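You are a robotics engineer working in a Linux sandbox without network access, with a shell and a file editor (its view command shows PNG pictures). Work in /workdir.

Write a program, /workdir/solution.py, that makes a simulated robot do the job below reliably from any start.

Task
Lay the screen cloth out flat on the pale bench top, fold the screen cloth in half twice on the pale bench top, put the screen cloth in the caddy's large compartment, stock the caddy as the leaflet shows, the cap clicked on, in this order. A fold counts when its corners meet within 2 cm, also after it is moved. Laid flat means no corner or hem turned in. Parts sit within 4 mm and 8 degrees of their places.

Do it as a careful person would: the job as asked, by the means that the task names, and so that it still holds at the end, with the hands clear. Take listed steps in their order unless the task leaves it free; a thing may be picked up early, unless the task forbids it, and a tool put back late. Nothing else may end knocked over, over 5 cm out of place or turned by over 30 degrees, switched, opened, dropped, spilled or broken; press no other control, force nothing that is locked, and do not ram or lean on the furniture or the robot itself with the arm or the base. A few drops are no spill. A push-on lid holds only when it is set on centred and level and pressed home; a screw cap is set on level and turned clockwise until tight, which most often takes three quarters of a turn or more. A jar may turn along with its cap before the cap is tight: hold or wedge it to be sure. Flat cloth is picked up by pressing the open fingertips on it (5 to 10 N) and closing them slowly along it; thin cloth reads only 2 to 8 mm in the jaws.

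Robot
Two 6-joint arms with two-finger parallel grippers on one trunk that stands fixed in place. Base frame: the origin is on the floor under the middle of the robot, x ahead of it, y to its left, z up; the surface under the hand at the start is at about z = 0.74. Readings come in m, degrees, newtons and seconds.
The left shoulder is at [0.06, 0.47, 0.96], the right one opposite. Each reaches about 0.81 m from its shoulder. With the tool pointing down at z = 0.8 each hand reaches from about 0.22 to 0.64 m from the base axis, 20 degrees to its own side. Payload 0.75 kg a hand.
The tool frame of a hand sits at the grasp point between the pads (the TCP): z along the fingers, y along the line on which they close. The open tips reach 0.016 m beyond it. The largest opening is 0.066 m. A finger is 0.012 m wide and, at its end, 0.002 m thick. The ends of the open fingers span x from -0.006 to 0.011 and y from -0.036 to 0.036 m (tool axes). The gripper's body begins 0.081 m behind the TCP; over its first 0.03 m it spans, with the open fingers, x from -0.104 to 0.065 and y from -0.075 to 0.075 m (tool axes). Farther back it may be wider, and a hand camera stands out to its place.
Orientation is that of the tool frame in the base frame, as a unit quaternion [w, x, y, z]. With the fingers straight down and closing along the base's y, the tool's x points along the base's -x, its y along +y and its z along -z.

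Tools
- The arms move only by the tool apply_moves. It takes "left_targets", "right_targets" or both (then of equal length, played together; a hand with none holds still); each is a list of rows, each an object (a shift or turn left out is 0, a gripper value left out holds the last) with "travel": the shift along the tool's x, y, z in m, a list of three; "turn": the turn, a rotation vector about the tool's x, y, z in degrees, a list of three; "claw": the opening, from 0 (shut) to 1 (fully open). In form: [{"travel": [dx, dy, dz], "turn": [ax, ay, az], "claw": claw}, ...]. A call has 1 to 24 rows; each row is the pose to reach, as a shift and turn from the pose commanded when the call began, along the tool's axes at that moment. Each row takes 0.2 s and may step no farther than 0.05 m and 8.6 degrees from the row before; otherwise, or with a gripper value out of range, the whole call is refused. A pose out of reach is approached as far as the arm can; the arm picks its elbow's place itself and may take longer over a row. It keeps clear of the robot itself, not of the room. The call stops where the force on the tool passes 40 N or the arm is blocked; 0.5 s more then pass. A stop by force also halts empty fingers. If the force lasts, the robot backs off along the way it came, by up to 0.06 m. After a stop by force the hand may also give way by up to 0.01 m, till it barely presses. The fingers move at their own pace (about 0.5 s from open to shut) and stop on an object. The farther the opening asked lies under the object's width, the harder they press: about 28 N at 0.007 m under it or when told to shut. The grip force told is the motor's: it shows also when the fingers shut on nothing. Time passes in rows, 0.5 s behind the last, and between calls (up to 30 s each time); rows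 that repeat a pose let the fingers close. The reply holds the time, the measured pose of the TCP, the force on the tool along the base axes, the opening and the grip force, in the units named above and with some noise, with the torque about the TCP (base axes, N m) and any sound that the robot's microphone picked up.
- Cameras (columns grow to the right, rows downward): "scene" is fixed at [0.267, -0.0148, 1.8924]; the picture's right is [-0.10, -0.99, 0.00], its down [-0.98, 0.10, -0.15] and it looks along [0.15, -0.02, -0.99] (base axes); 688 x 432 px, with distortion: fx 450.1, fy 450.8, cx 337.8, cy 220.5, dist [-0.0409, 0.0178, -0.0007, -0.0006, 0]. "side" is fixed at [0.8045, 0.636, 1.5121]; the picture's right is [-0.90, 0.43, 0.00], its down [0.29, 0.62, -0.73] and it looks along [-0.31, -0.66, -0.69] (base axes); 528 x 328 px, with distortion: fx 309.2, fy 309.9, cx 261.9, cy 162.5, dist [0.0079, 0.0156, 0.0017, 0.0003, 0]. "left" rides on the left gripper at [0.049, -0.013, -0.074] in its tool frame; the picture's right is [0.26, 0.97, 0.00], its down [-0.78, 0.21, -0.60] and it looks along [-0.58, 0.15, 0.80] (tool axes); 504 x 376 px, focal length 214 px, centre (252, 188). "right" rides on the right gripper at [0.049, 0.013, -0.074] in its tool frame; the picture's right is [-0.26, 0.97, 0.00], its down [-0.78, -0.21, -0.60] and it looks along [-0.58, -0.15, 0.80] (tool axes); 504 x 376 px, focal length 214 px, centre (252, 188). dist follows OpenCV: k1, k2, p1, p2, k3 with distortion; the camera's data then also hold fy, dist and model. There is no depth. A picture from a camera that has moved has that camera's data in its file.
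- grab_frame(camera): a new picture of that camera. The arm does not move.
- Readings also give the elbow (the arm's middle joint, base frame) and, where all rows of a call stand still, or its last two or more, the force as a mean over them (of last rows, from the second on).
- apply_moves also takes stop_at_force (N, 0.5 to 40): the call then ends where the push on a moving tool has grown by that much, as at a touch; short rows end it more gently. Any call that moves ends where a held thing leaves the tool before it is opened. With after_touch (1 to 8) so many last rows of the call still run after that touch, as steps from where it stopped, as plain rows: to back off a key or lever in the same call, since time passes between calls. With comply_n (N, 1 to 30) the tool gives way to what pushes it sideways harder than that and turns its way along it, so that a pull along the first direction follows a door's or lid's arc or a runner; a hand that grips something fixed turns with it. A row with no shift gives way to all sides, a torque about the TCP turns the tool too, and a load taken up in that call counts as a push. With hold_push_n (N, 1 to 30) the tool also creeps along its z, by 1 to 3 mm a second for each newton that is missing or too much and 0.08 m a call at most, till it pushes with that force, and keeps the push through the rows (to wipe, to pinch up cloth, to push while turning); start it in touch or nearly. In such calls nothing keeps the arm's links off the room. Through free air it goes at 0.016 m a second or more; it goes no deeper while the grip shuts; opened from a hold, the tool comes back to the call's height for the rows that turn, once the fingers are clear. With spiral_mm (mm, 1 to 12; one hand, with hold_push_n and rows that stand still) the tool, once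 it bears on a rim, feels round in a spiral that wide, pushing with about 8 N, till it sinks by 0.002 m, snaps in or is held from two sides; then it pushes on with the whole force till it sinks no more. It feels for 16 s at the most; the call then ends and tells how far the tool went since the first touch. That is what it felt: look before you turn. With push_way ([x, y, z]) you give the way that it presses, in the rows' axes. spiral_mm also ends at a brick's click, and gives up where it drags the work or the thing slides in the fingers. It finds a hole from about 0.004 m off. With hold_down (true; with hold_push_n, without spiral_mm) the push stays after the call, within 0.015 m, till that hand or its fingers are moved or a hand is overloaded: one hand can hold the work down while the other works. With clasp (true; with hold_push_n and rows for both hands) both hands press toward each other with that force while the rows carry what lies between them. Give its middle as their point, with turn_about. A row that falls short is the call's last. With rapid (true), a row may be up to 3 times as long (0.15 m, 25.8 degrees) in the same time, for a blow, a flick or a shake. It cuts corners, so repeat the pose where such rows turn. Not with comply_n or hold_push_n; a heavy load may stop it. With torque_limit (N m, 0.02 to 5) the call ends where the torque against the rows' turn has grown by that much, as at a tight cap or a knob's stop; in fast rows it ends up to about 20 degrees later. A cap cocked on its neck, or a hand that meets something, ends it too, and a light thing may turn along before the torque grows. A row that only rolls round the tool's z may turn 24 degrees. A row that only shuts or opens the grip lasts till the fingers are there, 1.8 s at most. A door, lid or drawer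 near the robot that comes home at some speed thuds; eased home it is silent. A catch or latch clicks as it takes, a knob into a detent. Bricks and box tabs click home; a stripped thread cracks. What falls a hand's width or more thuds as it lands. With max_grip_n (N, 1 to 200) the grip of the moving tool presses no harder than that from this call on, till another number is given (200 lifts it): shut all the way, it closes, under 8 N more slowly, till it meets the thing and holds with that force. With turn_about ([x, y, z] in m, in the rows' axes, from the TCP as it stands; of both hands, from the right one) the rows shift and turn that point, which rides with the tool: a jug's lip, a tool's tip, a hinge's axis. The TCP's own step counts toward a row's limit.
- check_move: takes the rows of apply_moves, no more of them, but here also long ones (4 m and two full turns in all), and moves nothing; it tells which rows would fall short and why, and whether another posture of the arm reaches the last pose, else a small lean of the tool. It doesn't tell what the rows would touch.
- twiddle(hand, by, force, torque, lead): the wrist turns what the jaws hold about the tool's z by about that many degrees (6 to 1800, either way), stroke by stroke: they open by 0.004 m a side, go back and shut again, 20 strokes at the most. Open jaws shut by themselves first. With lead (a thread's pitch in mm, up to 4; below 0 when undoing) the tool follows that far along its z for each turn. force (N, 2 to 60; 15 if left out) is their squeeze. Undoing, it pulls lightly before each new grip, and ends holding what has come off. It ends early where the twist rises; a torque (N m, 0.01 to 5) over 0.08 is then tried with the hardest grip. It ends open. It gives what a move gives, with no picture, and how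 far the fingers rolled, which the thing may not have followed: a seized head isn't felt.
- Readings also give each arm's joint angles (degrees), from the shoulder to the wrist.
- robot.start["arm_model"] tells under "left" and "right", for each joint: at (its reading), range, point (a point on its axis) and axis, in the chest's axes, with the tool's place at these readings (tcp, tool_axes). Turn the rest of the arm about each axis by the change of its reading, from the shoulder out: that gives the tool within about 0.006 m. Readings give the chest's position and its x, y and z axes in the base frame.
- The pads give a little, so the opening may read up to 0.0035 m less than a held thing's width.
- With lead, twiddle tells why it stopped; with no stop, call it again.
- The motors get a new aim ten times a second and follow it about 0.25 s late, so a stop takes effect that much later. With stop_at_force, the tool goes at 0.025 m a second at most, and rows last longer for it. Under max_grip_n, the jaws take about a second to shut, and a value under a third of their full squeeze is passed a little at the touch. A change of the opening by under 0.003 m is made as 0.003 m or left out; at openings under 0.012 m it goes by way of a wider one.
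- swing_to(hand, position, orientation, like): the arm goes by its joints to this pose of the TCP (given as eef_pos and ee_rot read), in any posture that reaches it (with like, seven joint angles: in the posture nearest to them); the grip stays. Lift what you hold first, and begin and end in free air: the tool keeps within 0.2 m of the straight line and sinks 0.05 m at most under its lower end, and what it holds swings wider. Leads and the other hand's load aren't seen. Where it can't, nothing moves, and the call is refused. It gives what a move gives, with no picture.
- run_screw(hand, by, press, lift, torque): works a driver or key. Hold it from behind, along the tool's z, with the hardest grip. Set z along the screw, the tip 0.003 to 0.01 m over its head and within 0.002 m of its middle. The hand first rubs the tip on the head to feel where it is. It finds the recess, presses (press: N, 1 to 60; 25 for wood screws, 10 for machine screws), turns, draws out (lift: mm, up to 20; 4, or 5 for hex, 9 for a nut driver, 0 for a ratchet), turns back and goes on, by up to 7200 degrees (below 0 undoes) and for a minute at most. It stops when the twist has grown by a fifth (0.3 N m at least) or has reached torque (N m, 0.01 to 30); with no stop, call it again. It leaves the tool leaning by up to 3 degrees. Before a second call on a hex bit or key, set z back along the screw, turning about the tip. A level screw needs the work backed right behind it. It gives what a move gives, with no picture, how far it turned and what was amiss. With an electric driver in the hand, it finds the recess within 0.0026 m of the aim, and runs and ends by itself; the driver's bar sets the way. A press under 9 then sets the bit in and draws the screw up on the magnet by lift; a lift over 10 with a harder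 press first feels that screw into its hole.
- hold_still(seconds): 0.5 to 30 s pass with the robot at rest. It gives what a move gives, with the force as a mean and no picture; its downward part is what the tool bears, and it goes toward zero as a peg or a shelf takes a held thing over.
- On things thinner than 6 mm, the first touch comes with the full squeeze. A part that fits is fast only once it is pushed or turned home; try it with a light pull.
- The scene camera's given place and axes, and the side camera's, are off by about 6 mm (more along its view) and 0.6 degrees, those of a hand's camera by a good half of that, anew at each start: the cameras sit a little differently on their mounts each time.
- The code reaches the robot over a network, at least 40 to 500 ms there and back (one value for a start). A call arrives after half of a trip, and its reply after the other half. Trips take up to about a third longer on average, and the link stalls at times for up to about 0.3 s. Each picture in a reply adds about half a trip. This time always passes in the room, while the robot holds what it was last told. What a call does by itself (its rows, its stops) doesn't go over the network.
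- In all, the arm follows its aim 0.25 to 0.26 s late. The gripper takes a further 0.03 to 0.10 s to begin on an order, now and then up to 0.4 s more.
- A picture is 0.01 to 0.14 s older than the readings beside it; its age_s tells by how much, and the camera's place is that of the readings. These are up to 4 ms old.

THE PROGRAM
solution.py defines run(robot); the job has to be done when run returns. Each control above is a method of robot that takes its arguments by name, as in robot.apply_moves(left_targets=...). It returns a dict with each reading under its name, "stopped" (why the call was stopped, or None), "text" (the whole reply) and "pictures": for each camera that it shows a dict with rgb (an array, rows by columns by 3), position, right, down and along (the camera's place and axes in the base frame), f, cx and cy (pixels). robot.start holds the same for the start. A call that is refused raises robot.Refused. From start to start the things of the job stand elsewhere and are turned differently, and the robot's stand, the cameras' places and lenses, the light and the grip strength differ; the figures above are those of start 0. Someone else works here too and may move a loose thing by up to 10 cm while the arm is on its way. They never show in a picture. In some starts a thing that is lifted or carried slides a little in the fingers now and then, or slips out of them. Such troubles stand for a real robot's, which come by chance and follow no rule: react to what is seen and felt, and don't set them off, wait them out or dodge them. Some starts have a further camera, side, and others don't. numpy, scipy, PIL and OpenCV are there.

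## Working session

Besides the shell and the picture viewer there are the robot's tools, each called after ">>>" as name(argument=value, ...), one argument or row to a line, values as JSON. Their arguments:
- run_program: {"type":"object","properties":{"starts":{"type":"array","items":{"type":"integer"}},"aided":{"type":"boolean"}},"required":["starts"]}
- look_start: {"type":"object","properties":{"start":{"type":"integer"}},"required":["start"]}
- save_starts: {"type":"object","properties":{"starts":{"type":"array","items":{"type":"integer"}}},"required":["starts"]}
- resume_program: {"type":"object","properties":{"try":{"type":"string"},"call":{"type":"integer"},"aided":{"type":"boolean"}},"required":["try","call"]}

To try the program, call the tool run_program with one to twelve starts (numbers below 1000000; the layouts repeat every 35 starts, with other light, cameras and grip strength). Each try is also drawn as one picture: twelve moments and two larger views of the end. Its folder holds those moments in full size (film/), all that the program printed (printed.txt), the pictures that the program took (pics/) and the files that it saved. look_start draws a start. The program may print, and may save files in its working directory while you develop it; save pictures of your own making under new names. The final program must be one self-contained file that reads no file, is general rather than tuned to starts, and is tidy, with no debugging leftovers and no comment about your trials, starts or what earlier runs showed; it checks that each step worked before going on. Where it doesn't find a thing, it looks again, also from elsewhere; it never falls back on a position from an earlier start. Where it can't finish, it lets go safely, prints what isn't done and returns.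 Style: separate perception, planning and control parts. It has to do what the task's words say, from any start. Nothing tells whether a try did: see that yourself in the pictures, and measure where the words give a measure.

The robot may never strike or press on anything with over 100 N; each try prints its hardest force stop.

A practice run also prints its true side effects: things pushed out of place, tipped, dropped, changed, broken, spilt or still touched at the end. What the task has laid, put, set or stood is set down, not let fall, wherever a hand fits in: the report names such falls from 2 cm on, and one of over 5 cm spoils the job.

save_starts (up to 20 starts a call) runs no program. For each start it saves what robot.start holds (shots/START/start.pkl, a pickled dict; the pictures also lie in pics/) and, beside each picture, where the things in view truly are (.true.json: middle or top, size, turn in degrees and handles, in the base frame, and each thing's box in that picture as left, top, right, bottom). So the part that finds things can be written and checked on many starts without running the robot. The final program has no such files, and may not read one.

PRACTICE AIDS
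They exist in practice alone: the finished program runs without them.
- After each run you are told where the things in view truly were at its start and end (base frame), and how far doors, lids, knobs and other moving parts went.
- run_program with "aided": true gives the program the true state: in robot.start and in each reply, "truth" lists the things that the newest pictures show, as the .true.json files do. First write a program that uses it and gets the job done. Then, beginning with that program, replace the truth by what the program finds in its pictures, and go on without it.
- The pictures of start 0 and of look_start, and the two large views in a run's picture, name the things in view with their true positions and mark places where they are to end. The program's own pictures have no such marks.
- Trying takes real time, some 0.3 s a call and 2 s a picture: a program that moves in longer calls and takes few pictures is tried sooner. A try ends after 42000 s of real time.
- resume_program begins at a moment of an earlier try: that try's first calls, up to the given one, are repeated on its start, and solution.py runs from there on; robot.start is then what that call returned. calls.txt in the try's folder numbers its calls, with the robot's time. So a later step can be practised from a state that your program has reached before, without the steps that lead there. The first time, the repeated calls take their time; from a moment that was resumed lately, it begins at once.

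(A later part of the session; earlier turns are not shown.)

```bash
    spare = min(reach_left(errors, step) for step in (way[0], way[-1], pose.shifted(UP * 0.05)))
    if spare < 2:
        return None
    balls = np.vstack([hand_balls(step, opening) for step in way])
    room = clearance(balls, solids)
    if room < 0.002 or (pose.point(HAND_BALLS[:, :3])[:, 2] - HAND_BALLS[:, 3]).min() < BENCH_Z + 0.006:
        return None
    fingers = pose.point(TIP + np.outer([-1, 1], [0, opening / 2, 0]))
    on_cloth = max(cloth.depth(fingers).max() + 0.012, 0) if cloth else 0
    twist = wrap(heading(-pose.axes[:, 0]) - heading(pose.place - SHOULDER[errors.side]))
    return (max(0.02 - room, 0) / 0.01) ** 2 + (max(12 - spare, 0) / 10) ** 2 + on_cloth / 0.01 + (twist / 120) ** 2


def best_grasp(errors, sighting, lean, opening, solids, cloth=None):
    """The cost and the yaw of the best grasp with a given lean; None if there is none."""
    yaws = range(0, 360, 15) if sighting.standing else [0 if lean > 0 else 180]
    costs = [(grasp_cost(errors, grasp_pose(sighting, yaw, lean), opening, solids, cloth), yaw) for yaw in yaws]
    return min([option for option in costs if option[0] is not None], default=None)


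@dataclass
class Transfer:
    """How one hand takes a part and where it brings it."""
    side: str
    lean: float
    take_yaw: float
    goal: Sighting
    put_yaw: float
    cost: float


def plan_transfer(errors, bench, sighting, goals):
    """The best way to take a part to the first of the goals that can be reached; None if none can."""
    part, solids = sighting.part, bench.solids(without=[sighting.part])
    leans = [lean for lean in (0, 12, 22, 30, 38, 45, 52) if lean >= part.least_lean] if sighting.standing else (52, 58, -48, -54)
    takes = {lean: best_grasp(errors, sighting, lean, wide_opening(part), solids, bench.cloth) for lean in leans}
    takes = {lean: take for lean, take in takes.items() if take}
    for goal in goals if takes else ():
        around_goal = bench.solids(without=[part, BOTTLE]) if goal.foot[2] > CARRY_Z else solids
        puts = {lean: best_grasp(errors, goal, lean, narrow_opening(part), around_goal) for lean in takes}
        plans = [Transfer(errors.side, lean, takes[lean][1], goal, put[1], takes[lean][0] + put[0] + (lean / 40) ** 2)
                 for lean, put in puts.items() if put]
        if plans:
            return min(plans, key=lambda plan: plan.cost)
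    return None


def pose_to_put(hand, held, goal, yaw):
    """The hand's pose that brings the part it holds upright to a goal, with the fingers closing across the yaw."""
    across = unit(np.cross(hand.axes[:, 1], held.axis))
    now = np.array([across, np.cross(held.axis, across), held.axis]).T
    axes = rot_z(yaw) @ now.T @ hand.axes
    return Pose(goal.foot - axes @ hand.local(held.foot), axes)


def level_path(side, start, goal, vias, speed=0.16):
    """Poses that turn only about the upright while the hand goes by way of some places."""
    swivel = lambda pose: wrap(heading(pose.axes[:, 1]) - 90 - heading(pose.place - SHOULDER[side]))
    turn = swivel(goal) - swivel(start) + heading(goal.place - SHOULDER[side]) - heading(start.place - SHOULDER[side])
    places = np.array([start.place, *vias, goal.place])
    way = np.r_[0, np.cumsum(length(np.diff(places, axis=0)) + 1e-6)]
    rest = turn_vector((rot_z(turn) @ start.axes).T @ goal.axes)
    count = int(max(way[-1] / (speed * ROW_TIME), abs(turn) / 7) * 1.6) + 2
    return [Pose(np.array([np.interp(t * way[-1], way, column) for column in places.T]),
                 rot_z(t * turn) @ start.axes @ turn_matrix(t * rest)) for t in eased(count)]


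def carry_path(errors, hand, held, goal, solids):
    """A way for a hand with an upright part: low, round what stands in the way, else over it. None if there is none."""
    def fits(path, margin):
        return all(reach_left(errors, pose) > 0.5 and
                   clearance(np.vstack([hand_balls(pose, held.part.grip_width), held.carried(hand, pose).balls()]), solids)
                   > min(margin, 0.002 + 0.4 * min(length(pose.place - end.place) for end in (hand, goal)))
                   for pose in path[len(path) // 2::2] + path[:len(path) // 2:2])

    z = max(hand.place[2], goal.place[2])
    detour = lambda via: length(via - hand.place) + length(via - goal.place)
    vias = sorted((np.array([x, y, z]) for x in np.arange(0.28, 0.67, 0.048) for y in np.arange(-0.62, 0.5, 0.06)), key=detour)
    over = hand.place[2] + SAFE_Z - 0.02 - held.foot[2]
    routes = [[]] + [[via] for via in vias[:70]] + [[at_height(hand.place, over), at_height(goal.place, over)]]
    tall = [solid for solid in solids if solid.top > CARRY_Z]
    solids = tall or solids
    for margin, route in itertools.product((0.018, 0.006), routes):
        path = level_path(errors.side, hand, goal, route)
        if fits(path, margin):
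            return path
    return None


def free_spots(bench, part, keep_out, cost):
    """Places on the bench where a part could stand with room for a hand round it, cheapest first."""
    spots = np.array([bench.place(back, right) for back in np.arange(0.06, 0.42, 0.02) for right in np.arange(0.07, 1.11, 0.02)])
    solids = bench.solids(without=[part])
    room = np.min([solid.beside(spots) - (0.025 if solid.top < CARRY_Z else 0.045) for solid in solids], 0)
    free = room > part.grip_width / 2
    for solid in keep_out:
        free &= solid.beside(spots) > 0
    if bench.cloth:
        free &= bench.cloth.depth(spots) < -0.06
    spots = spots[free][np.argsort(cost(spots[free]) - 2 * np.minimum(room[free], 0.05))]
    chosen = []
    for spot in spots:
        if len(chosen) < 8 and all(length(spot - other) > 0.035 for other in chosen):
            chosen.append(spot)
    return [resting(part, spot, BENCH_Z) for spot in chosen]


def peeping_pose(rig_arm, bench, hand, held, view, pose, solids):
    """A pose close to the given one from which the camera sees the rim of the held part's socket past the part."""
    mount, best = rig_arm.camera_on_hand(), None
    for shift in sorted(itertools.product((0, 0.02, -0.02), (0, -0.025, 0.025, -0.045, 0.045)), key=length):
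        there = pose.shifted(at_height(shift, 0))
        load = held.carried(hand, there)
        balls = np.vstack([hand_balls(there, held.part.grip_width), load.balls()])
        if reach_left(rig_arm, there) > 1.5 and clearance(balls, [solid for solid in solids if solid.top > CARRY_Z]) > 0.006:
            seen = view.without(False)
            seen.pose = Pose(there.point(mount.place), there.axes @ mount.axes)
            share = rim_in_view(bench.without_seated(hide(seen, load, margin=5)), bench.caddy, held.part).mean()
            if best is None or share > best[0] + 0.1:
                best = share, there
    return best[1] if best else pose
EOF
cat > ../src/52_part_skills.py <<'EOF'


# ======================================================================================
# Control: taking, carrying and seating parts
# ======================================================================================

PART_GRIP = 16                    # N: enough to carry and seat a part, and gentle on the cap and the bulb


class Mishap(Exception):
    """Something went wrong that a fresh look and another try may mend."""


class Handler:
    """One hand's work on one part, from the first look to letting go."""

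    def __init__(self, rig, bench, part, plan):
        self.rig, self.bench, self.part, self.plan = rig, bench, part, plan
        self.side, self.arm = plan.side, rig.arms[plan.side]
        self.grip = self.held = self.view = None          # the part is at self.held with the hand at self.grip

    def pose_for(self, foot):
        return pose_to_put(self.grip, self.held, Sighting(self.part, foot, UP), self.plan.put_yaw)

    def check_hold(self):
        if self.arm.width < self.part.grip_width * 0.6 or "left the" in (self.rig.reply["stopped"] or ""):
            self.held = None
            raise Mishap(f"the {self.part.name} is not in the fingers")

    def go(self, path):
        stopped = self.rig.play({self.side: path})["stopped"]
        self.check_hold()
        if stopped:
            raise Mishap(f"the hand was stopped: {stopped}")

    def go_to(self, pose, speed=0.08):
        self.go(straight(self.arm.goal, pose, speed))

    def take(self):
        """Look once more from close by, then grip the part."""
        rig, plan, expected = self.rig, self.plan, self.bench.loose[self.part]
        rig.fetch(self.side, drawn_back(grasp_pose(expected, plan.take_yaw, plan.lean)), FULL_OPENING)
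        seen = self.bench.update_from_hand(rig.look(self.side), self.part)
        log('take', self.part.name, plan, 'seen', seen and (seen.foot, seen.axis, seen.score), true_part(rig, self.part))  #D
        if seen is None:
            del self.bench.loose[self.part]
            raise Mishap(f"the {self.part.name} is not where it was")
        if length(seen.middle - expected.middle) > 0.012 or seen.axis @ expected.axis < 0.96:
            raise Mishap(f"the {self.part.name} has moved")
        pose = grasp_pose(seen, plan.take_yaw, plan.lean)
        if rig.move(self.side, drawn_back(pose), pose, speed=0.12, opening=wide_opening(self.part))["stopped"]:
            raise Mishap(f"the hand met something on its way to the {self.part.name}")
        rig.settle(self.side)
        across = self.arm.pose.axes[:, 1]
        self.grip, self.held = self.arm.pose, replace(seen, foot=seen.foot + across * ((self.arm.pose.place - seen.middle) @ across))
        rig.grip({self.side: 0.0}, rows=1, max_grip_n=PART_GRIP)
        log('gripped', self.arm.width, true_part(rig, self.part))  #D
        self.check_hold()
        del self.bench.loose[self.part]

    def lift(self):
        """Raise the part to carrying height and stand it upright."""
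        raised = self.arm.goal.shifted(UP * (CARRY_Z - self.held.foot[2]))
        if not self.held.standing:
            raised = self.arm.goal.shifted(UP * 0.03)
            self.go_to(raised)
            foot = at_height(raised.point(PADS), CARRY_Z - 0.015)
            raised = pose_to_put(self.grip, self.held, Sighting(self.part, foot, UP), heading(raised.axes[:, 1]) - 90)
        self.go_to(raised)
        self.inspect()

    def inspect(self):
        """See how the part sits in the fingers now, and give the picture without it."""
        self.view, hand = self.rig.look(self.side), self.arm.pose
        guess = self.held.carried(self.grip, hand)
        seen = fit_held(self.view, guess, hand)
        log('inspect', 'shift', mm(hand.local(seen.foot) - hand.local(guess.foot)), 'tilt %.1f' % seen.tilt, 'score %.2f' % seen.score, 'foot', mm(seen.foot), 'w', self.arm.width, true_part(self.rig, self.part))  #D
        shot(self.view, 'held', seen.pieces())  #D
        if seen.score < 0.25:
            raise Mishap(f"the {self.part.name} sits badly in the fingers")
        self.grip, self.held = hand, seen
        return hide(self.view, seen, margin=4)

    def carry(self, pose):
        hand = self.arm.goal
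        path = carry_path(self.arm.errors, hand, self.held.carried(self.grip, hand), pose, self.bench.solids())
        if path is None:
            raise Mishap(f"there is no way to carry the {self.part.name}")
        self.go(path)

    def let_go(self):
        self.rig.grip({self.side: narrow_opening(self.part)}, rows=3)
        self.held = None
        self.rig.withdraw(self.side)

    def set_down(self, foot):
        """Stand the part on the bench, and see that it stays up."""
        self.carry(self.pose_for(at_height(foot, CARRY_Z)))
        self.inspect()
        self.go_to(self.pose_for(foot + UP * 0.006))
        self.rig.settle(self.side)
        self.go_to(self.pose_for(foot - UP * 0.0015), speed=0.02)
        log('down', mm(self.arm.pose.tip - self.arm.goal.tip), self.arm.force, true_part(self.rig, self.part))  #D
        self.bench.loose[self.part] = resting(self.part, foot, foot[2])
        self.let_go()
        self.bench.update_from_hand(self.rig.look(self.side), self.part)
        log('set', mm(foot), true_part(self.rig, self.part))  #D

    def find_socket(self):
        """Bring the part beside its socket and see where that is."""
        bench = self.bench
        empty = [part for part in SOCKETS if part not in bench.seated]
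        for _ in range(3):
            above = self.pose_for(at_height(bench.seat(self.part).foot, CARRY_Z))
            self.carry(peeping_pose(self.arm.errors, bench, self.grip, self.held, self.view, above, bench.solids()))
            view = bench.without_seated(self.inspect())
            caddy, shine = fit_sockets(view, bench.caddy, self.part, empty)
            log('socket', mm(caddy.middle - bench.caddy.middle), 'shine %.2f' % shine, 'share', rim_in_view(view, caddy, self.part).mean(), mm(caddy.place(SOCKETS[self.part][0])))  #D
            shot(view, 'socket', [(rim_points(caddy, self.part), None)])  #D
            if shine > 0.08:
                return bench.note_caddy(caddy)
            bench.note_caddy(find_box(self.rig.look("scene"), CADDY, "grey", bench.floor_at) or bench.caddy)
        raise Mishap(f"the socket of the {self.part.name} cannot be seen")

    def sink(self, foot, rim, depth):
        """Lower the part from just above a rim to a depth below it, feeling for the hole if need be."""
        self.go_to(self.pose_for(at_height(foot, rim + 0.004)))
        self.rig.settle(self.side, tolerance=0.0005)
        log('above', mm(self.arm.pose.tip - self.arm.goal.tip), true_part(self.rig, self.part))  #D
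        self.go_to(self.pose_for(at_height(foot, rim - depth)), speed=0.02)
        log('sunk', mm(self.arm.pose.tip - self.arm.goal.tip), self.arm.force, true_part(self.rig, self.part))  #D
        if self.arm.pose.tip[2] - self.arm.goal.tip[2] < depth / 2:
            return
        self.go_to(self.pose_for(at_height(foot, rim + 0.001)), speed=0.03)
        self.rig.press(self.side, 10, spiral_mm=5)
        self.check_hold()
        log('spiral', mm(self.held.carried(self.grip, self.arm.pose).foot - foot), true_part(self.rig, self.part))  #D
        if self.held.carried(self.grip, self.arm.pose).foot[2] > rim - depth / 2:
            raise Mishap(f"the {self.part.name} does not go in")

    def seat(self):
        """Stand the part in its socket."""
        self.find_socket()
        foot = self.bench.seat(self.part).foot
        self.sink(foot, BENCH_Z + SOCKETS[self.part][1], 0.008)
        self.go_to(self.arm.goal.shifted(UP * (foot[2] - 0.001 - self.held.carried(self.grip, self.arm.goal).foot[2])), speed=0.04)
        log('seated', mm(self.arm.pose.tip - self.arm.goal.tip), self.arm.force, true_part(self.rig, self.part))  #D
        self.let_go()

    def put_on_bottle(self):
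        """Set the cap on the bottle's collar and press it home."""
        bench = self.bench
        top = bench.seat(BOTTLE).at(BOTTLE.height)
        self.carry(self.pose_for(at_height(top + [-0.05, 0, 0], CARRY_Z + 0.04)))
        self.go_to(self.pose_for(top + [-0.05, 0, 0.008]))
        self.go_to(self.pose_for(top + [0, 0, 0.012]))
        view = self.inspect()
        bottle = fit_resting(view, bench.seat(BOTTLE), BENCH_Z + LINING)
        log('bottle', mm(bottle.foot), bottle.score, true_part(self.rig, BOTTLE))  #D
        shot(view, 'bottle', bottle.pieces())  #D
        self.go_to(self.pose_for(bottle.at(BOTTLE.height + 0.003)))
        self.sink(bottle.foot, bottle.at(0.103)[2], 0.008)
        self.rig.press(self.side, 20)
        log('pressed', mm(self.held.carried(self.grip, self.arm.pose).foot - bottle.foot), self.arm.force, true_part(self.rig, self.part))  #D
        self.let_go()
EOF
python3 - <<'EOF'
p='/workdir/src/50_control.py'; s=open(p).read()
s=s.replace('''    def settle(self, side''','''    def withdraw(self, side):
        """Draw the hand back along its fingers to a safe height, and learn its commanded pose anew if that is in doubt."""
        arm = self.arms[side]
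        if arm.goal.tip[2] < SAFE_Z - 0.015:
            self.move(side, drawn_back(arm.goal))
        if not arm.in_step or length(arm.pose.tip - arm.goal.tip) > 0.006:
            self.swing(side, arm.pose.shifted(UP * 0.01))

    def stow(self, *sides):
        for side in sides:
            self.withdraw(side)
        away = [side for side in sides if length(self.arms[side].goal.place - stowed(side).place) > 0.02]
        if away:
            self.travel({side: stowed(side) for side in away}, speed=0.3)

    def fetch(self, side, pose, opening):
        """Bring one empty hand to a pose in free air, with the other out of the way."""
        self.stow(*(other for other in SIDES if other != side))
        self.withdraw(side)
        self.travel({side: pose}, openings={side: opening})
        self.withdraw(side)

    def press(self, side, force, rows=10, **options):
        """Creep straight down till the hand pushes with a force."""
        arm = self.arms[side]
        reply = self.take(self.robot.apply_moves(**{side + "_targets": [{"travel": [0, 0, 0]}] * rows}, hold_push_n=force,
                                                 push_way=(-UP @ arm.pose.axes).tolist(), **options))
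        arm.lost_command()
        return reply

    def settle(self, side''')
s=s.replace('''        self.force = np.zeros(3)
''','''        self.force, self.in_step = np.zeros(3), False
''').replace('''        self.aim, self.way = self.joints.copy(), np.zeros(6)
''','''        self.aim, self.way, self.in_step = self.joints.copy(), np.zeros(6), False
''').replace('''        arm.trim = np.zeros(6)
        arm.command = arm.command_for(pose)''','''        arm.trim, arm.in_step = np.zeros(6), True
        arm.command = arm.command_for(pose)''')
s=s.replace('''            view.pose = self.arms[camera].errors.camera_pose(view.joints)
''','''            arm = self.arms[camera]
            view.pose, view.hidden = arm.errors.camera_pose(view.joints), finger_mask(view, arm.errors.camera_on_hand(), arm.width)
''')
open(p,'w').write(s)
p='/workdir/src/22_cloth_view.py'; s=open(p).read()
s=s.replace('''def see_cloth(view, z=CLOTH_Z):
    """The outline of the largest yellow patch, or None."""''','''def see_cloth(view, floor_at, z=CLOTH_Z):
    """The outline of the largest yellow patch on the bench, or None."""''').replace('''for patch in blobs(mask, smallest=1500) if np.percentile(yellow[patch], 90) > 0.25]''','''for patch in blobs(mask, smallest=6000)
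               if np.percentile(yellow[patch], 90) > 0.25 and (floor_at(grid.xy[patch]) > 0).mean() > 0.6]''')
open(p,'w').write(s)
p='/workdir/dev/build.py'; s=open(p).read()
s=s.replace("    s=source()\n","    s=source()\n    if len(sys.argv)==1: pass\n").replace("    for e in sys.argv[1:]: s+=","    if 'final' in sys.argv: s=''.join(l for l in s.splitlines(True) if not l.rstrip().endswith('#D')); sys.argv.remove('final')\n    for e in sys.argv[1:]: s+=")
open(p,'w').write(s)
EOF
cat > dbg.py <<'EOF'
import pickle, time, os, traceback
from PIL import Image
np.set_printoptions(precision=4, suppress=True, linewidth=250)
T0=time.time(); NP=[0]; RIG=[None]; TRUTH={}
def mm(a): return np.round(1000*np.asarray(a,float),1).tolist()
def log(*a):
    r=RIG[0]
    with open('log.txt','a') as f: print('[%d t%.0f]'%(r.robot.n,r.reply['t']) if r else '',*a,file=f)
def thing(rig,name): return TRUTH.get(name)
def true_part(rig,part):
    t=TRUTH.get(part.name)
    return 'TRUE(%s foot %.1f tilt %s%s)'%(mm(t['centre'][:2]),1000*t['foot_top_z'][0],t['tilt'],'' if t['n']==rig.robot.n else ' old') if t else 'TRUE?'
def shot(view,tag,pieces=(),k=1):
    im=np.ascontiguousarray(np.clip(view.rgb,0,255).astype(np.uint8))
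    for P,c in pieces: cv2.polylines(im,[cv2.convexHull((view.project(P).clip(-2000,2000)*16).astype(np.int32))],True,(255,0,255),1,cv2.LINE_AA,4)
    Image.fromarray(im).save('s%03d_%s.jpg'%(RIG[0].robot.n,tag),quality=92)
def pack(v): return dict(rgb=np.clip(v.rgb+0.5,0,255).astype(np.uint8),place=v.pose.place,axes=v.pose.axes,focal=v.focal,centre=v.centre,dist=v.distortion,hidden=v.hidden)
def state(rig):
    return dict(scene=(rig.scene_pose.place,rig.scene_pose.axes),arms={s:dict(e=a.errors.values,cmd=(a.command.place,a.command.axes),aim=a.aim,way=a.way,trim=a.trim,opening=a.opening) for s,a in rig.arms.items()})
def load_state(rig,name):
    d=pickle.load(open(name,'rb')); rig.scene_pose=Pose(*d['scene'])
    for s,a in rig.arms.items():
        v=d['arms'][s]; a.errors.values=v['e']; a.command=Pose(*v['cmd']); a.aim=v['aim']; a.way=v['way']; a.trim=v['trim']; a.opening=v['opening']; a.in_step=True
    rig.robot.n=d['n']; return d
class Counted:
    def __init__(s,robot,base=0): s._r=robot; s.n=base; s.start=robot.start; s.Refused=robot.Refused; s.note(robot.start)
    def note(s,r):
        for t in r.get('truth') or []: TRUTH[t['name']]={**t,'n':s.n}
    def __getattr__(s,k):
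        f=getattr(s._r,k)
        def g(**kw):
            r=f(**kw); s.n+=1; s.note(r); L=r['text'].split('\n'); i=[j for j,l in enumerate(L) if l.startswith('chest axes')]
            note=[l for l in L[i[0]+1:] if not l.startswith('stops so far')] if i else []
            if note or r.get('stopped'): log('NOTE',k,' | '.join(note)[:400],'STOPPED',r.get('stopped'),{a:b for a,b in r.items() if 'sound' in a or 'hear' in a})
            return r
        return g
def begin(robot,path=None):
    rig=RIG[0]=Rig(Counted(robot))
    if path: rig.extra=load_state(rig,'/workdir/runs/'+path)
    return rig
def checkpoint(rig,name,**extra):
    rig.take(rig.robot.hold_still(seconds=0.5))
    pickle.dump({**state(rig),'n':rig.robot.n,**extra},open(name+'.pkl','wb')); log('CHECKPOINT',name,'real %.0f'%(time.time()-T0))
def top_view(view,marks=(),lo=(0.2,-0.6),hi=(0.75,0.5),cell=0.0015,outline=None):
    g=Grid(np.array(lo),np.array(hi),cell); im=np.clip(cv2.remap(view.rgb.astype(np.float32),g.pixels(view),None,cv2.INTER_CUBIC),0,255).astype(np.uint8)
    if outline is not None: cv2.polylines(im,[(g.index(outline.points)[:,::-1]*16).astype(np.int32)],True,(0,0,255),1,cv2.LINE_AA,4)
    for k,m in enumerate(marks):
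        p=tuple(int(v) for v in g.index(np.array(m))[::-1]); cv2.circle(im,p,3,(255,0,0),1); cv2.putText(im,str(k),(p[0]+4,p[1]-4),0,.4,(255,0,0),1)
    return im
def top(rig,tag,view=None,extra=(),**kw):
    view=view or rig.look('scene'); c=TRUTH.get('screen cloth') or {}
    Image.fromarray(top_view(view,list(c.get('own_corners',[]))+list(extra),**kw)).save('s%03d_%s_top.jpg'%(rig.robot.n,tag),quality=92)
    return view
EOF
cat > ../src/62_part_jobs.py <<'EOF'


# ======================================================================================
# The job: clearing room and stocking the caddy
# ======================================================================================

SEARCH_POSES = [("left", 5, 0.33), ("left", 5, 0.5), ("left", 35, 0.5), ("left", 45, 0.34),
                ("right", 55, 0.4), ("right", 35, 0.5), ("right", 5, 0.42), ("right", -15, 0.3)]


def survey(rig, bench):
    """Look at the whole bench with the arms out of the way."""
    rig.stow(*SIDES)
    scene = rig.look("scene", 2)
    bench.update(scene)
    return scene


def locate(rig, bench, part):
    """Where a part is; if that is not known, look for it from above and then with the hands' cameras."""
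    if part not in bench.loose:
        survey(rig, bench)
    for side, azimuth, reach in SEARCH_POSES:
        if part not in bench.loose:
            rig.fetch(side, polar_pose(side, azimuth, reach, 0.97), FULL_OPENING)
            bench.update_from_hand(rig.look(side), part)
    if part not in bench.loose:
        raise Trouble(f"the {part.name} cannot be found")
    return bench.loose[part]


def handle(rig, bench, part, plan, finish):
    """Take a part and finish with it as told. After a mishap, stand it somewhere if it is still held."""
    handler = Handler(rig, bench, part, plan)
    try:
        handler.take()
        handler.lift()
        finish(handler)
        return True
    except Mishap as mishap:
        log('MISHAP', mishap)  #D
        rescue(handler)
        return False


def rescue(handler):
    rig, side = handler.rig, handler.side
    try:
        if handler.held:
            here = handler.held.carried(handler.grip, handler.arm.goal).foot
            handler.go_to(handler.arm.goal.shifted(UP * max(CARRY_Z - here[2], 0.035 * (handler.part is CAP))))
            for spot in free_spots(handler.bench, handler.part, [], lambda spots: length(spots - here[:2])):
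                grasp = best_grasp(handler.arm.errors, spot, handler.plan.lean, narrow_opening(handler.part), handler.bench.solids())
                if grasp:
                    handler.plan.put_yaw = grasp[1]
                    return handler.set_down(spot.foot)
    except Mishap as mishap:
        log('MISHAP in rescue', mishap)  #D
    if handler.arm.width < narrow_opening(handler.part) - 0.004:
        rig.grip({side: narrow_opening(handler.part)})
    rig.withdraw(side)


def shift_part(rig, bench, part, keep_out, cost, sides=SIDES):
    """Stand a part on the cheapest free spot that a hand can bring it to; False if there is no way."""
    sighting = locate(rig, bench, part)
    for side in sides:
        reach = lambda spots: length(spots - SHOULDER[side][:2])
        spots = free_spots(bench, part, keep_out, lambda spots: cost(spots) + 20 * np.maximum(abs(reach(spots) - 0.44) - 0.17, 0))
        plan = plan_transfer(rig.errors[side], bench, sighting, spots)
        if plan:
            handle(rig, bench, part, plan, lambda handler: handler.set_down(plan.goal.foot))
            return True
    return False


def make_way(rig, bench, part, keep_out):
    """Move the nearest neighbour of a part that no hand can get at."""
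    here = bench.loose[part].middle[:2]
    others = sorted((other for other in bench.loose if other not in (part, BRUSH)),
                    key=lambda other: length(bench.loose[other].middle[:2] - here))
    room = Solid(here, 0, radius=0.15)
    return any(shift_part(rig, bench, other, keep_out + [room], lambda spots: length(spots - here))
               for other in others if length(bench.loose[other].middle[:2] - here) < 0.14)


def stock_part(rig, bench, part):
    """Put one part in its place, by way of the middle of the bench if the right hand cannot reach it."""
    relay = lambda spots: length(spots - [bench.corner[0] + 0.12, -0.06])
    for _ in range(10):
        sighting = locate(rig, bench, part)
        plan = plan_transfer(rig.errors["right"], bench, sighting, [bench.seat(part)]) if sighting.standing else None
        if plan and plan.cost < 8:
            if handle(rig, bench, part, plan, Handler.put_on_bottle if part is CAP else Handler.seat):
                bench.seated.append(part)
                return
        elif not shift_part(rig, bench, part, [], relay) and not make_way(rig, bench, part, []):
            raise Trouble(f"no hand can get at the {part.name}")
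    raise Trouble(f"the {part.name} could not be put in its place")
EOF
cat > t1.py <<'EOF'
def run(robot):
    rig=begin(robot); bench=Bench(get_ready(rig)); checkpoint(rig,'ready')
    for part in PARTS:
        try:
            if part is CAP and BOTTLE not in bench.seated: continue
            stock_part(rig,bench,part); checkpoint(rig,part.name[-4:].strip())
        except Trouble as e: log('TROUBLE',e)
        except Exception: log(traceback.format_exc()); break
    survey(rig,bench); log([true_part(rig,p) for p in PARTS],TRUTH["caddy's large compartment"])
EOF
python3 build.py dbg.py t1.py
cat > m5.py <<'EOF'
from data import *
import time
for s in STARTS:
    sc,V,T=get(s); b=Bench(sc); d=pickle.load(open(f'/workdir/runs/031_start{s}/ready.pkl','rb')); E={k:ArmErrors(k,v['e']) for k,v in d['arms'].items()}; out=[]
    t0=time.time()
    for part in PARTS:
        if part not in b.loose: continue
        rel=free_spots(b,part,[],lambda sp:length(sp-[b.corner[0]+0.12,-0.06]))
        p=plan_transfer(E['right'],b,b.loose[part],[b.seat(part)]); tag='R'
        if not p or p.cost>8:
            q=plan_transfer(E['left'],b,b.loose[part],rel); tag='L%s'%((q.lean,round(q.cost,1)) if q else None,)
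            p=plan_transfer(E['right'],b,rel[0],[b.seat(part)])
        out.append((part.name[-4:],tag,p and (p.lean,p.put_yaw,round(float(p.cost),1)))); b.seated.append(part); del b.loose[part]
    print(s,'%.1f'%(time.time()-t0),*out)
EOF
python3 m5.py
```

```text
2 4.1 ('aner', 'L(12, 0.1)', (0, 15, 0.2)) (' cap', 'LNone', (0, 15, 0.0)) ('rush', 'R', (52, 75, 3.4)) ('tube', 'L(12, 0.1)', (0, 75, 0.4)) ('bulb', 'R', (52, 30, 5.0))
6 3.0 ('aner', 'L(12, 0.2)', (12, 15, 0.3)) ('rush', 'L(38, 1.0)', (38, 75, 2.1)) ('tube', 'L(12, 0.1)', (0, 75, 0.3)) ('bulb', 'R', (52, 45, 5.0))
8 4.6 ('aner', 'L(12, np.float64(0.9))', (0, 0, 0.2)) (' cap', 'LNone', (0, 0, 0.0)) ('rush', 'R', (38, 60, 2.2)) ('tube', 'L(12, 0.1)', (0, 285, 0.4)) ('bulb', 'R', (52, 30, 5.0))
13 3.9 ('aner', 'L(22, 0.6)', (0, 0, 0.2)) (' cap', 'L(30, 0.7)', (0, 0, 0.0)) ('rush', 'R', (38, 75, 2.2)) ('tube', 'L(22, 0.5)', (0, 285, 0.4)) ('bulb', 'R', (52, 15, 5.0))
19 3.8 ('aner', 'L(12, 0.1)', (0, 0, 0.2)) (' cap', 'R', (38, 345, 2.6)) ('rush', 'R', (45, 75, 3.4)) ('tube', 'L(12, 1.2)', (0, 285, 0.4)) ('bulb', 'L(12, 0.1)', (52, 30, 5.1))
21 3.6 ('aner', 'L(22, 0.3)', (12, 15, 0.4)) (' cap', 'R', (30, 15, 0.7)) ('rush', 'L(38, 1.0)', (38, 60, 2.2)) ('tube', 'L(22, 0.4)', (12, 60, 0.5)) ('bulb', 'L(22, 0.4)', (52, 30, 5.0))
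27 2.6 ('aner', 'R', (30, 15, 1.0)) (' cap', 'L(12, np.float64(2.2))', (0, 15, 0.0)) ('rush', 'R', (38, 75, 2.1)) ('tube', 'LNone', (0, 75, 0.4)) ('bulb', 'R', (52, 30, 5.0))
31 3.7 ('aner', 'L(12, 0.1)', (0, 15, 0.2)) (' cap', 'R', (0, 15, 0.0)) ('rush', 'R', (45, 75, 3.0)) ('tube', 'L(0, 0.0)', (0, 75, 0.4)) ('bulb', 'R', (52, 30, 5.0))
```

```bash
cd /workdir/dev; python3 - <<'EOF'
p='/workdir/src/32_plan_parts.py'; s=open(p).read()
s=s.replace('''    """The pose on the fingers' line from which the hand comes in, with its tips above all that stands near."""
    return pose.shifted(pose.axes[:, 2] * max(z - pose.tip[2], 0.04) / min(pose.axes[2, 2], -0.5))
''','''    """The pose from which the hand comes in along its fingers, with its tips above all that stands near."""
    shift = pose.axes[:, 2] * max(z - pose.tip[2], 0.04) / min(pose.axes[2, 2], -0.5)
    return pose.shifted(np.minimum(shift, [0.02, 1, 1]))
''').replace('BENCH_TOP = Solid(np.zeros(2), BENCH_Z, radius=2.0)\n','')
open(p,'w').write(s)
p='/workdir/src/23_things_view.py'; s=open(p).read()
s=s.replace('(3,), 0.048, 0.05, 78)','(3,), 0.051, 0.05, 78)')
open(p,'w').write(s)
p='/workdir/src/10_geometry.py'; s=open(p).read()
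s=s.replace('''    def corners(self):''','''    def hollow(self, floor, wall=0.003):
        """An open box of this size: its floor and its four walls."""
        x, y = np.array(self.half) - wall / 2
        walls = [((x, 0), (0, y)), ((-x, 0), (0, y)), ((0, y), (x, 0)), ((0, -y), (x, 0))]
        return [replace(self, top=floor)] + [Solid(self.place(at), self.top, wall / 2, half, self.yaw) for at, half in walls]

    def corners(self):''')
open(p,'w').write(s)
p='/workdir/src/24_bench.py'; s=open(p).read()
i=s.index('    def solids(self, without')
s=s[:i]+'''    def caddy_solids(self):
        caddy = self.caddy
        return caddy.hollow(BENCH_Z + LINING) + [Solid(caddy.place((0.0655, 0)), caddy.top, 0.0015, (0, caddy.half[1]), caddy.yaw)] + [
            Solid(caddy.place(place), BENCH_Z + height, radius + 0.001) for place, height, radius in SOCKETS.values()]

    def solids(self, without=()):
        sightings = [sighting for sighting in (*self.loose.values(), *map(self.seat, self.seated)) if sighting.part not in without]
        return (self.fixtures() + self.tray.hollow(BENCH_Z + LINING) + self.caddy_solids()
                + [solid for sighting in sightings for solid in sighting.solids()])
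'''
open(p,'w').write(s)
p='/workdir/src/30_plan_base.py'; s=open(p).read()
s=s.replace('''def clearance(balls, solids):
    return min([float((solid.distance(balls[:, :3]) - balls[:, 3]).min()) for solid in solids], default=1.0)
''','''def clearance(balls, solids):
    """The least distance between the balls and the solids, up to 0.1."""
    low, high = (balls[:, :3] - balls[:, 3:]).min(0), (balls[:, :3] + balls[:, 3:]).max(0)
    middle, extent = (low + high)[:2] / 2, length(high[:2] - low[:2]) / 2
    near = [solid for solid in solids if solid.top > low[2] - 0.03
            and np.hypot(*(solid.middle[:2] - middle)) < extent + np.hypot(*solid.half) + solid.radius + 0.03]
    return min([float((solid.distance(balls[:, :3]) - balls[:, 3]).min()) for solid in near], default=0.03)
''').replace('up to 0.1."""','as far as it is under 0.03."""')
open(p,'w').write(s)
EOF
python3 build.py dbg.py t1.py; python3 m5.py
```

```text
2 2.3 ('aner', 'L(12, 0.1)', (0, 15, 0.2)) (' cap', 'R', (38, 30, 3.2)) ('rush', 'R', (52, 75, 3.3)) ('tube', 'L(12, 0.1)', (0, 75, 0.4)) ('bulb', 'R', (12, 45, 2.3))
6 2.0 ('aner', 'L(12, 0.2)', (12, 15, 0.3)) ('rush', 'L(38, 1.0)', (38, 75, 2.0)) ('tube', 'L(12, 0.1)', (0, 75, 0.3)) ('bulb', 'R', (30, 45, 2.5))
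8 2.9 ('aner', 'L(12, np.float64(0.9))', (0, 0, 0.2)) (' cap', 'R', (12, 0, 3.2)) ('rush', 'R', (38, 75, 2.1)) ('tube', 'L(12, 0.1)', (0, 285, 0.4)) ('bulb', 'R', (12, 45, 2.4))
13 2.6 ('aner', 'L(22, 0.6)', (0, 0, 0.2)) (' cap', 'L(30, 0.7)', (0, 0, 0.0)) ('rush', 'R', (38, 75, 2.0)) ('tube', 'L(22, 0.5)', (0, 285, 0.4)) ('bulb', 'R', (30, 45, 2.6))
19 2.6 ('aner', 'L(12, 0.1)', (0, 0, 0.2)) (' cap', 'R', (38, 345, 2.6)) ('rush', 'R', (45, 75, 3.2)) ('tube', 'L(12, 1.2)', (0, 285, 0.4)) ('bulb', 'L(12, 0.1)', (0, 315, 2.0))
21 2.4 ('aner', 'L(22, 0.3)', (12, 15, 0.4)) (' cap', 'R', (30, 15, 0.7)) ('rush', 'L(38, 1.0)', (38, 75, 2.1)) ('tube', 'L(22, 0.4)', (12, 60, 0.5)) ('bulb', 'L(22, 0.4)', (12, 45, 2.3))
27 2.2 ('aner', 'R', (30, 15, 1.0)) (' cap', 'L(12, np.float64(2.2))', (0, 15, 0.0)) ('rush', 'R', (38, 75, 2.0)) ('tube', 'L(52, 2.4)', (0, 75, 0.4)) ('bulb', 'R', (0, 45, 2.1))
31 2.4 ('aner', 'L(12, 0.1)', (0, 15, 0.2)) (' cap', 'R', (0, 15, 0.0)) ('rush', 'R', (45, 75, 2.9)) ('tube', 'L(0, 0.0)', (0, 75, 0.4)) ('bulb', 'R', (0, 45, 2.1))
```

```bash
cd /workdir; wc -l src/*.py dev/dbg.py dev/t1.py; cat dev/t1.py; cat dev/dbg.py
```

```text
   23 src/00_head.py
  278 src/10_geometry.py
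   76 src/20_percept_base.py
  197 src/21_calibration.py
   91 src/22_cloth_view.py
  258 src/23_things_view.py
  116 src/24_bench.py
   90 src/30_plan_base.py
  107 src/31_plan_hands.py
  158 src/32_plan_parts.py
  257 src/50_control.py
  165 src/52_part_skills.py
   35 src/60_setup.py
   99 src/62_part_jobs.py
   53 dev/dbg.py
    9 dev/t1.py
 2012 total
def run(robot):
    rig=begin(robot); bench=Bench(get_ready(rig)); checkpoint(rig,'ready')
    for part in PARTS:
        try:
            if part is CAP and BOTTLE not in bench.seated: continue
            stock_part(rig,bench,part); checkpoint(rig,part.name[-4:].strip())
        except Trouble as e: log('TROUBLE',e)
        except Exception: log(traceback.format_exc()); break
    survey(rig,bench); log([true_part(rig,p) for p in PARTS],TRUTH["caddy's large compartment"])
import pickle, time, os, traceback
from PIL import Image
np.set_printoptions(precision=4, suppress=True, linewidth=250)
T0=time.time(); NP=[0]; RIG=[None]; TRUTH={}
def mm(a): return np.round(1000*np.asarray(a,float),1).tolist()
def log(*a):
    r=RIG[0]
    with open('log.txt','a') as f: print('[%d t%.0f]'%(r.robot.n,r.reply['t']) if r else '',*a,file=f)
def thing(rig,name): return TRUTH.get(name)
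def true_part(rig,part):
    t=TRUTH.get(part.name)
    return 'TRUE(%s foot %.1f tilt %s%s)'%(mm(t['centre'][:2]),1000*t['foot_top_z'][0],t['tilt'],'' if t['n']==rig.robot.n else ' old') if t else 'TRUE?'
def shot(view,tag,pieces=(),k=1):
    im=np.ascontiguousarray(np.clip(view.rgb,0,255).astype(np.uint8))
    for P,c in pieces: cv2.polylines(im,[cv2.convexHull((view.project(P).clip(-2000,2000)*16).astype(np.int32))],True,(255,0,255),1,cv2.LINE_AA,4)
    Image.fromarray(im).save('s%03d_%s.jpg'%(RIG[0].robot.n,tag),quality=92)
def pack(v): return dict(rgb=np.clip(v.rgb+0.5,0,255).astype(np.uint8),place=v.pose.place,axes=v.pose.axes,focal=v.focal,centre=v.centre,dist=v.distortion,hidden=v.hidden)
def state(rig):
    return dict(scene=(rig.scene_pose.place,rig.scene_pose.axes),arms={s:dict(e=a.errors.values,cmd=(a.command.place,a.command.axes),aim=a.aim,way=a.way,trim=a.trim,opening=a.opening) for s,a in rig.arms.items()})
def load_state(rig,name):
    d=pickle.load(open(name,'rb')); rig.scene_pose=Pose(*d['scene'])
    for s,a in rig.arms.items():
        v=d['arms'][s]; a.errors.values=v['e']; a.command=Pose(*v['cmd']); a.aim=v['aim']; a.way=v['way']; a.trim=v['trim']; a.opening=v['opening']; a.in_step=True
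    rig.robot.n=d['n']; return d
class Counted:
    def __init__(s,robot,base=0): s._r=robot; s.n=base; s.start=robot.start; s.Refused=robot.Refused; s.note(robot.start)
    def note(s,r):
        for t in r.get('truth') or []: TRUTH[t['name']]={**t,'n':s.n}
    def __getattr__(s,k):
        f=getattr(s._r,k)
        def g(**kw):
            r=f(**kw); s.n+=1; s.note(r); L=r['text'].split('\n'); i=[j for j,l in enumerate(L) if l.startswith('chest axes')]
            note=[l for l in L[i[0]+1:] if not l.startswith('stops so far')] if i else []
            if note or r.get('stopped'): log('NOTE',k,' | '.join(note)[:400],'STOPPED',r.get('stopped'),{a:b for a,b in r.items() if 'sound' in a or 'hear' in a})
            return r
        return g
def begin(robot,path=None):
    rig=RIG[0]=Rig(Counted(robot))
    if path: rig.extra=load_state(rig,'/workdir/runs/'+path)
    return rig
def checkpoint(rig,name,**extra):
    rig.take(rig.robot.hold_still(seconds=0.5))
    pickle.dump({**state(rig),'n':rig.robot.n,**extra},open(name+'.pkl','wb')); log('CHECKPOINT',name,'real %.0f'%(time.time()-T0))
def top_view(view,marks=(),lo=(0.2,-0.6),hi=(0.75,0.5),cell=0.0015,outline=None):
    g=Grid(np.array(lo),np.array(hi),cell); im=np.clip(cv2.remap(view.rgb.astype(np.float32),g.pixels(view),None,cv2.INTER_CUBIC),0,255).astype(np.uint8)
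    if outline is not None: cv2.polylines(im,[(g.index(outline.points)[:,::-1]*16).astype(np.int32)],True,(0,0,255),1,cv2.LINE_AA,4)
    for k,m in enumerate(marks):
        p=tuple(int(v) for v in g.index(np.array(m))[::-1]); cv2.circle(im,p,3,(255,0,0),1); cv2.putText(im,str(k),(p[0]+4,p[1]-4),0,.4,(255,0,0),1)
    return im
def top(rig,tag,view=None,extra=(),**kw):
    view=view or rig.look('scene'); c=TRUTH.get('screen cloth') or {}
    Image.fromarray(top_view(view,list(c.get('own_corners',[]))+list(extra),**kw)).save('s%03d_%s_top.jpg'%(rig.robot.n,tag),quality=92)
    return view
```

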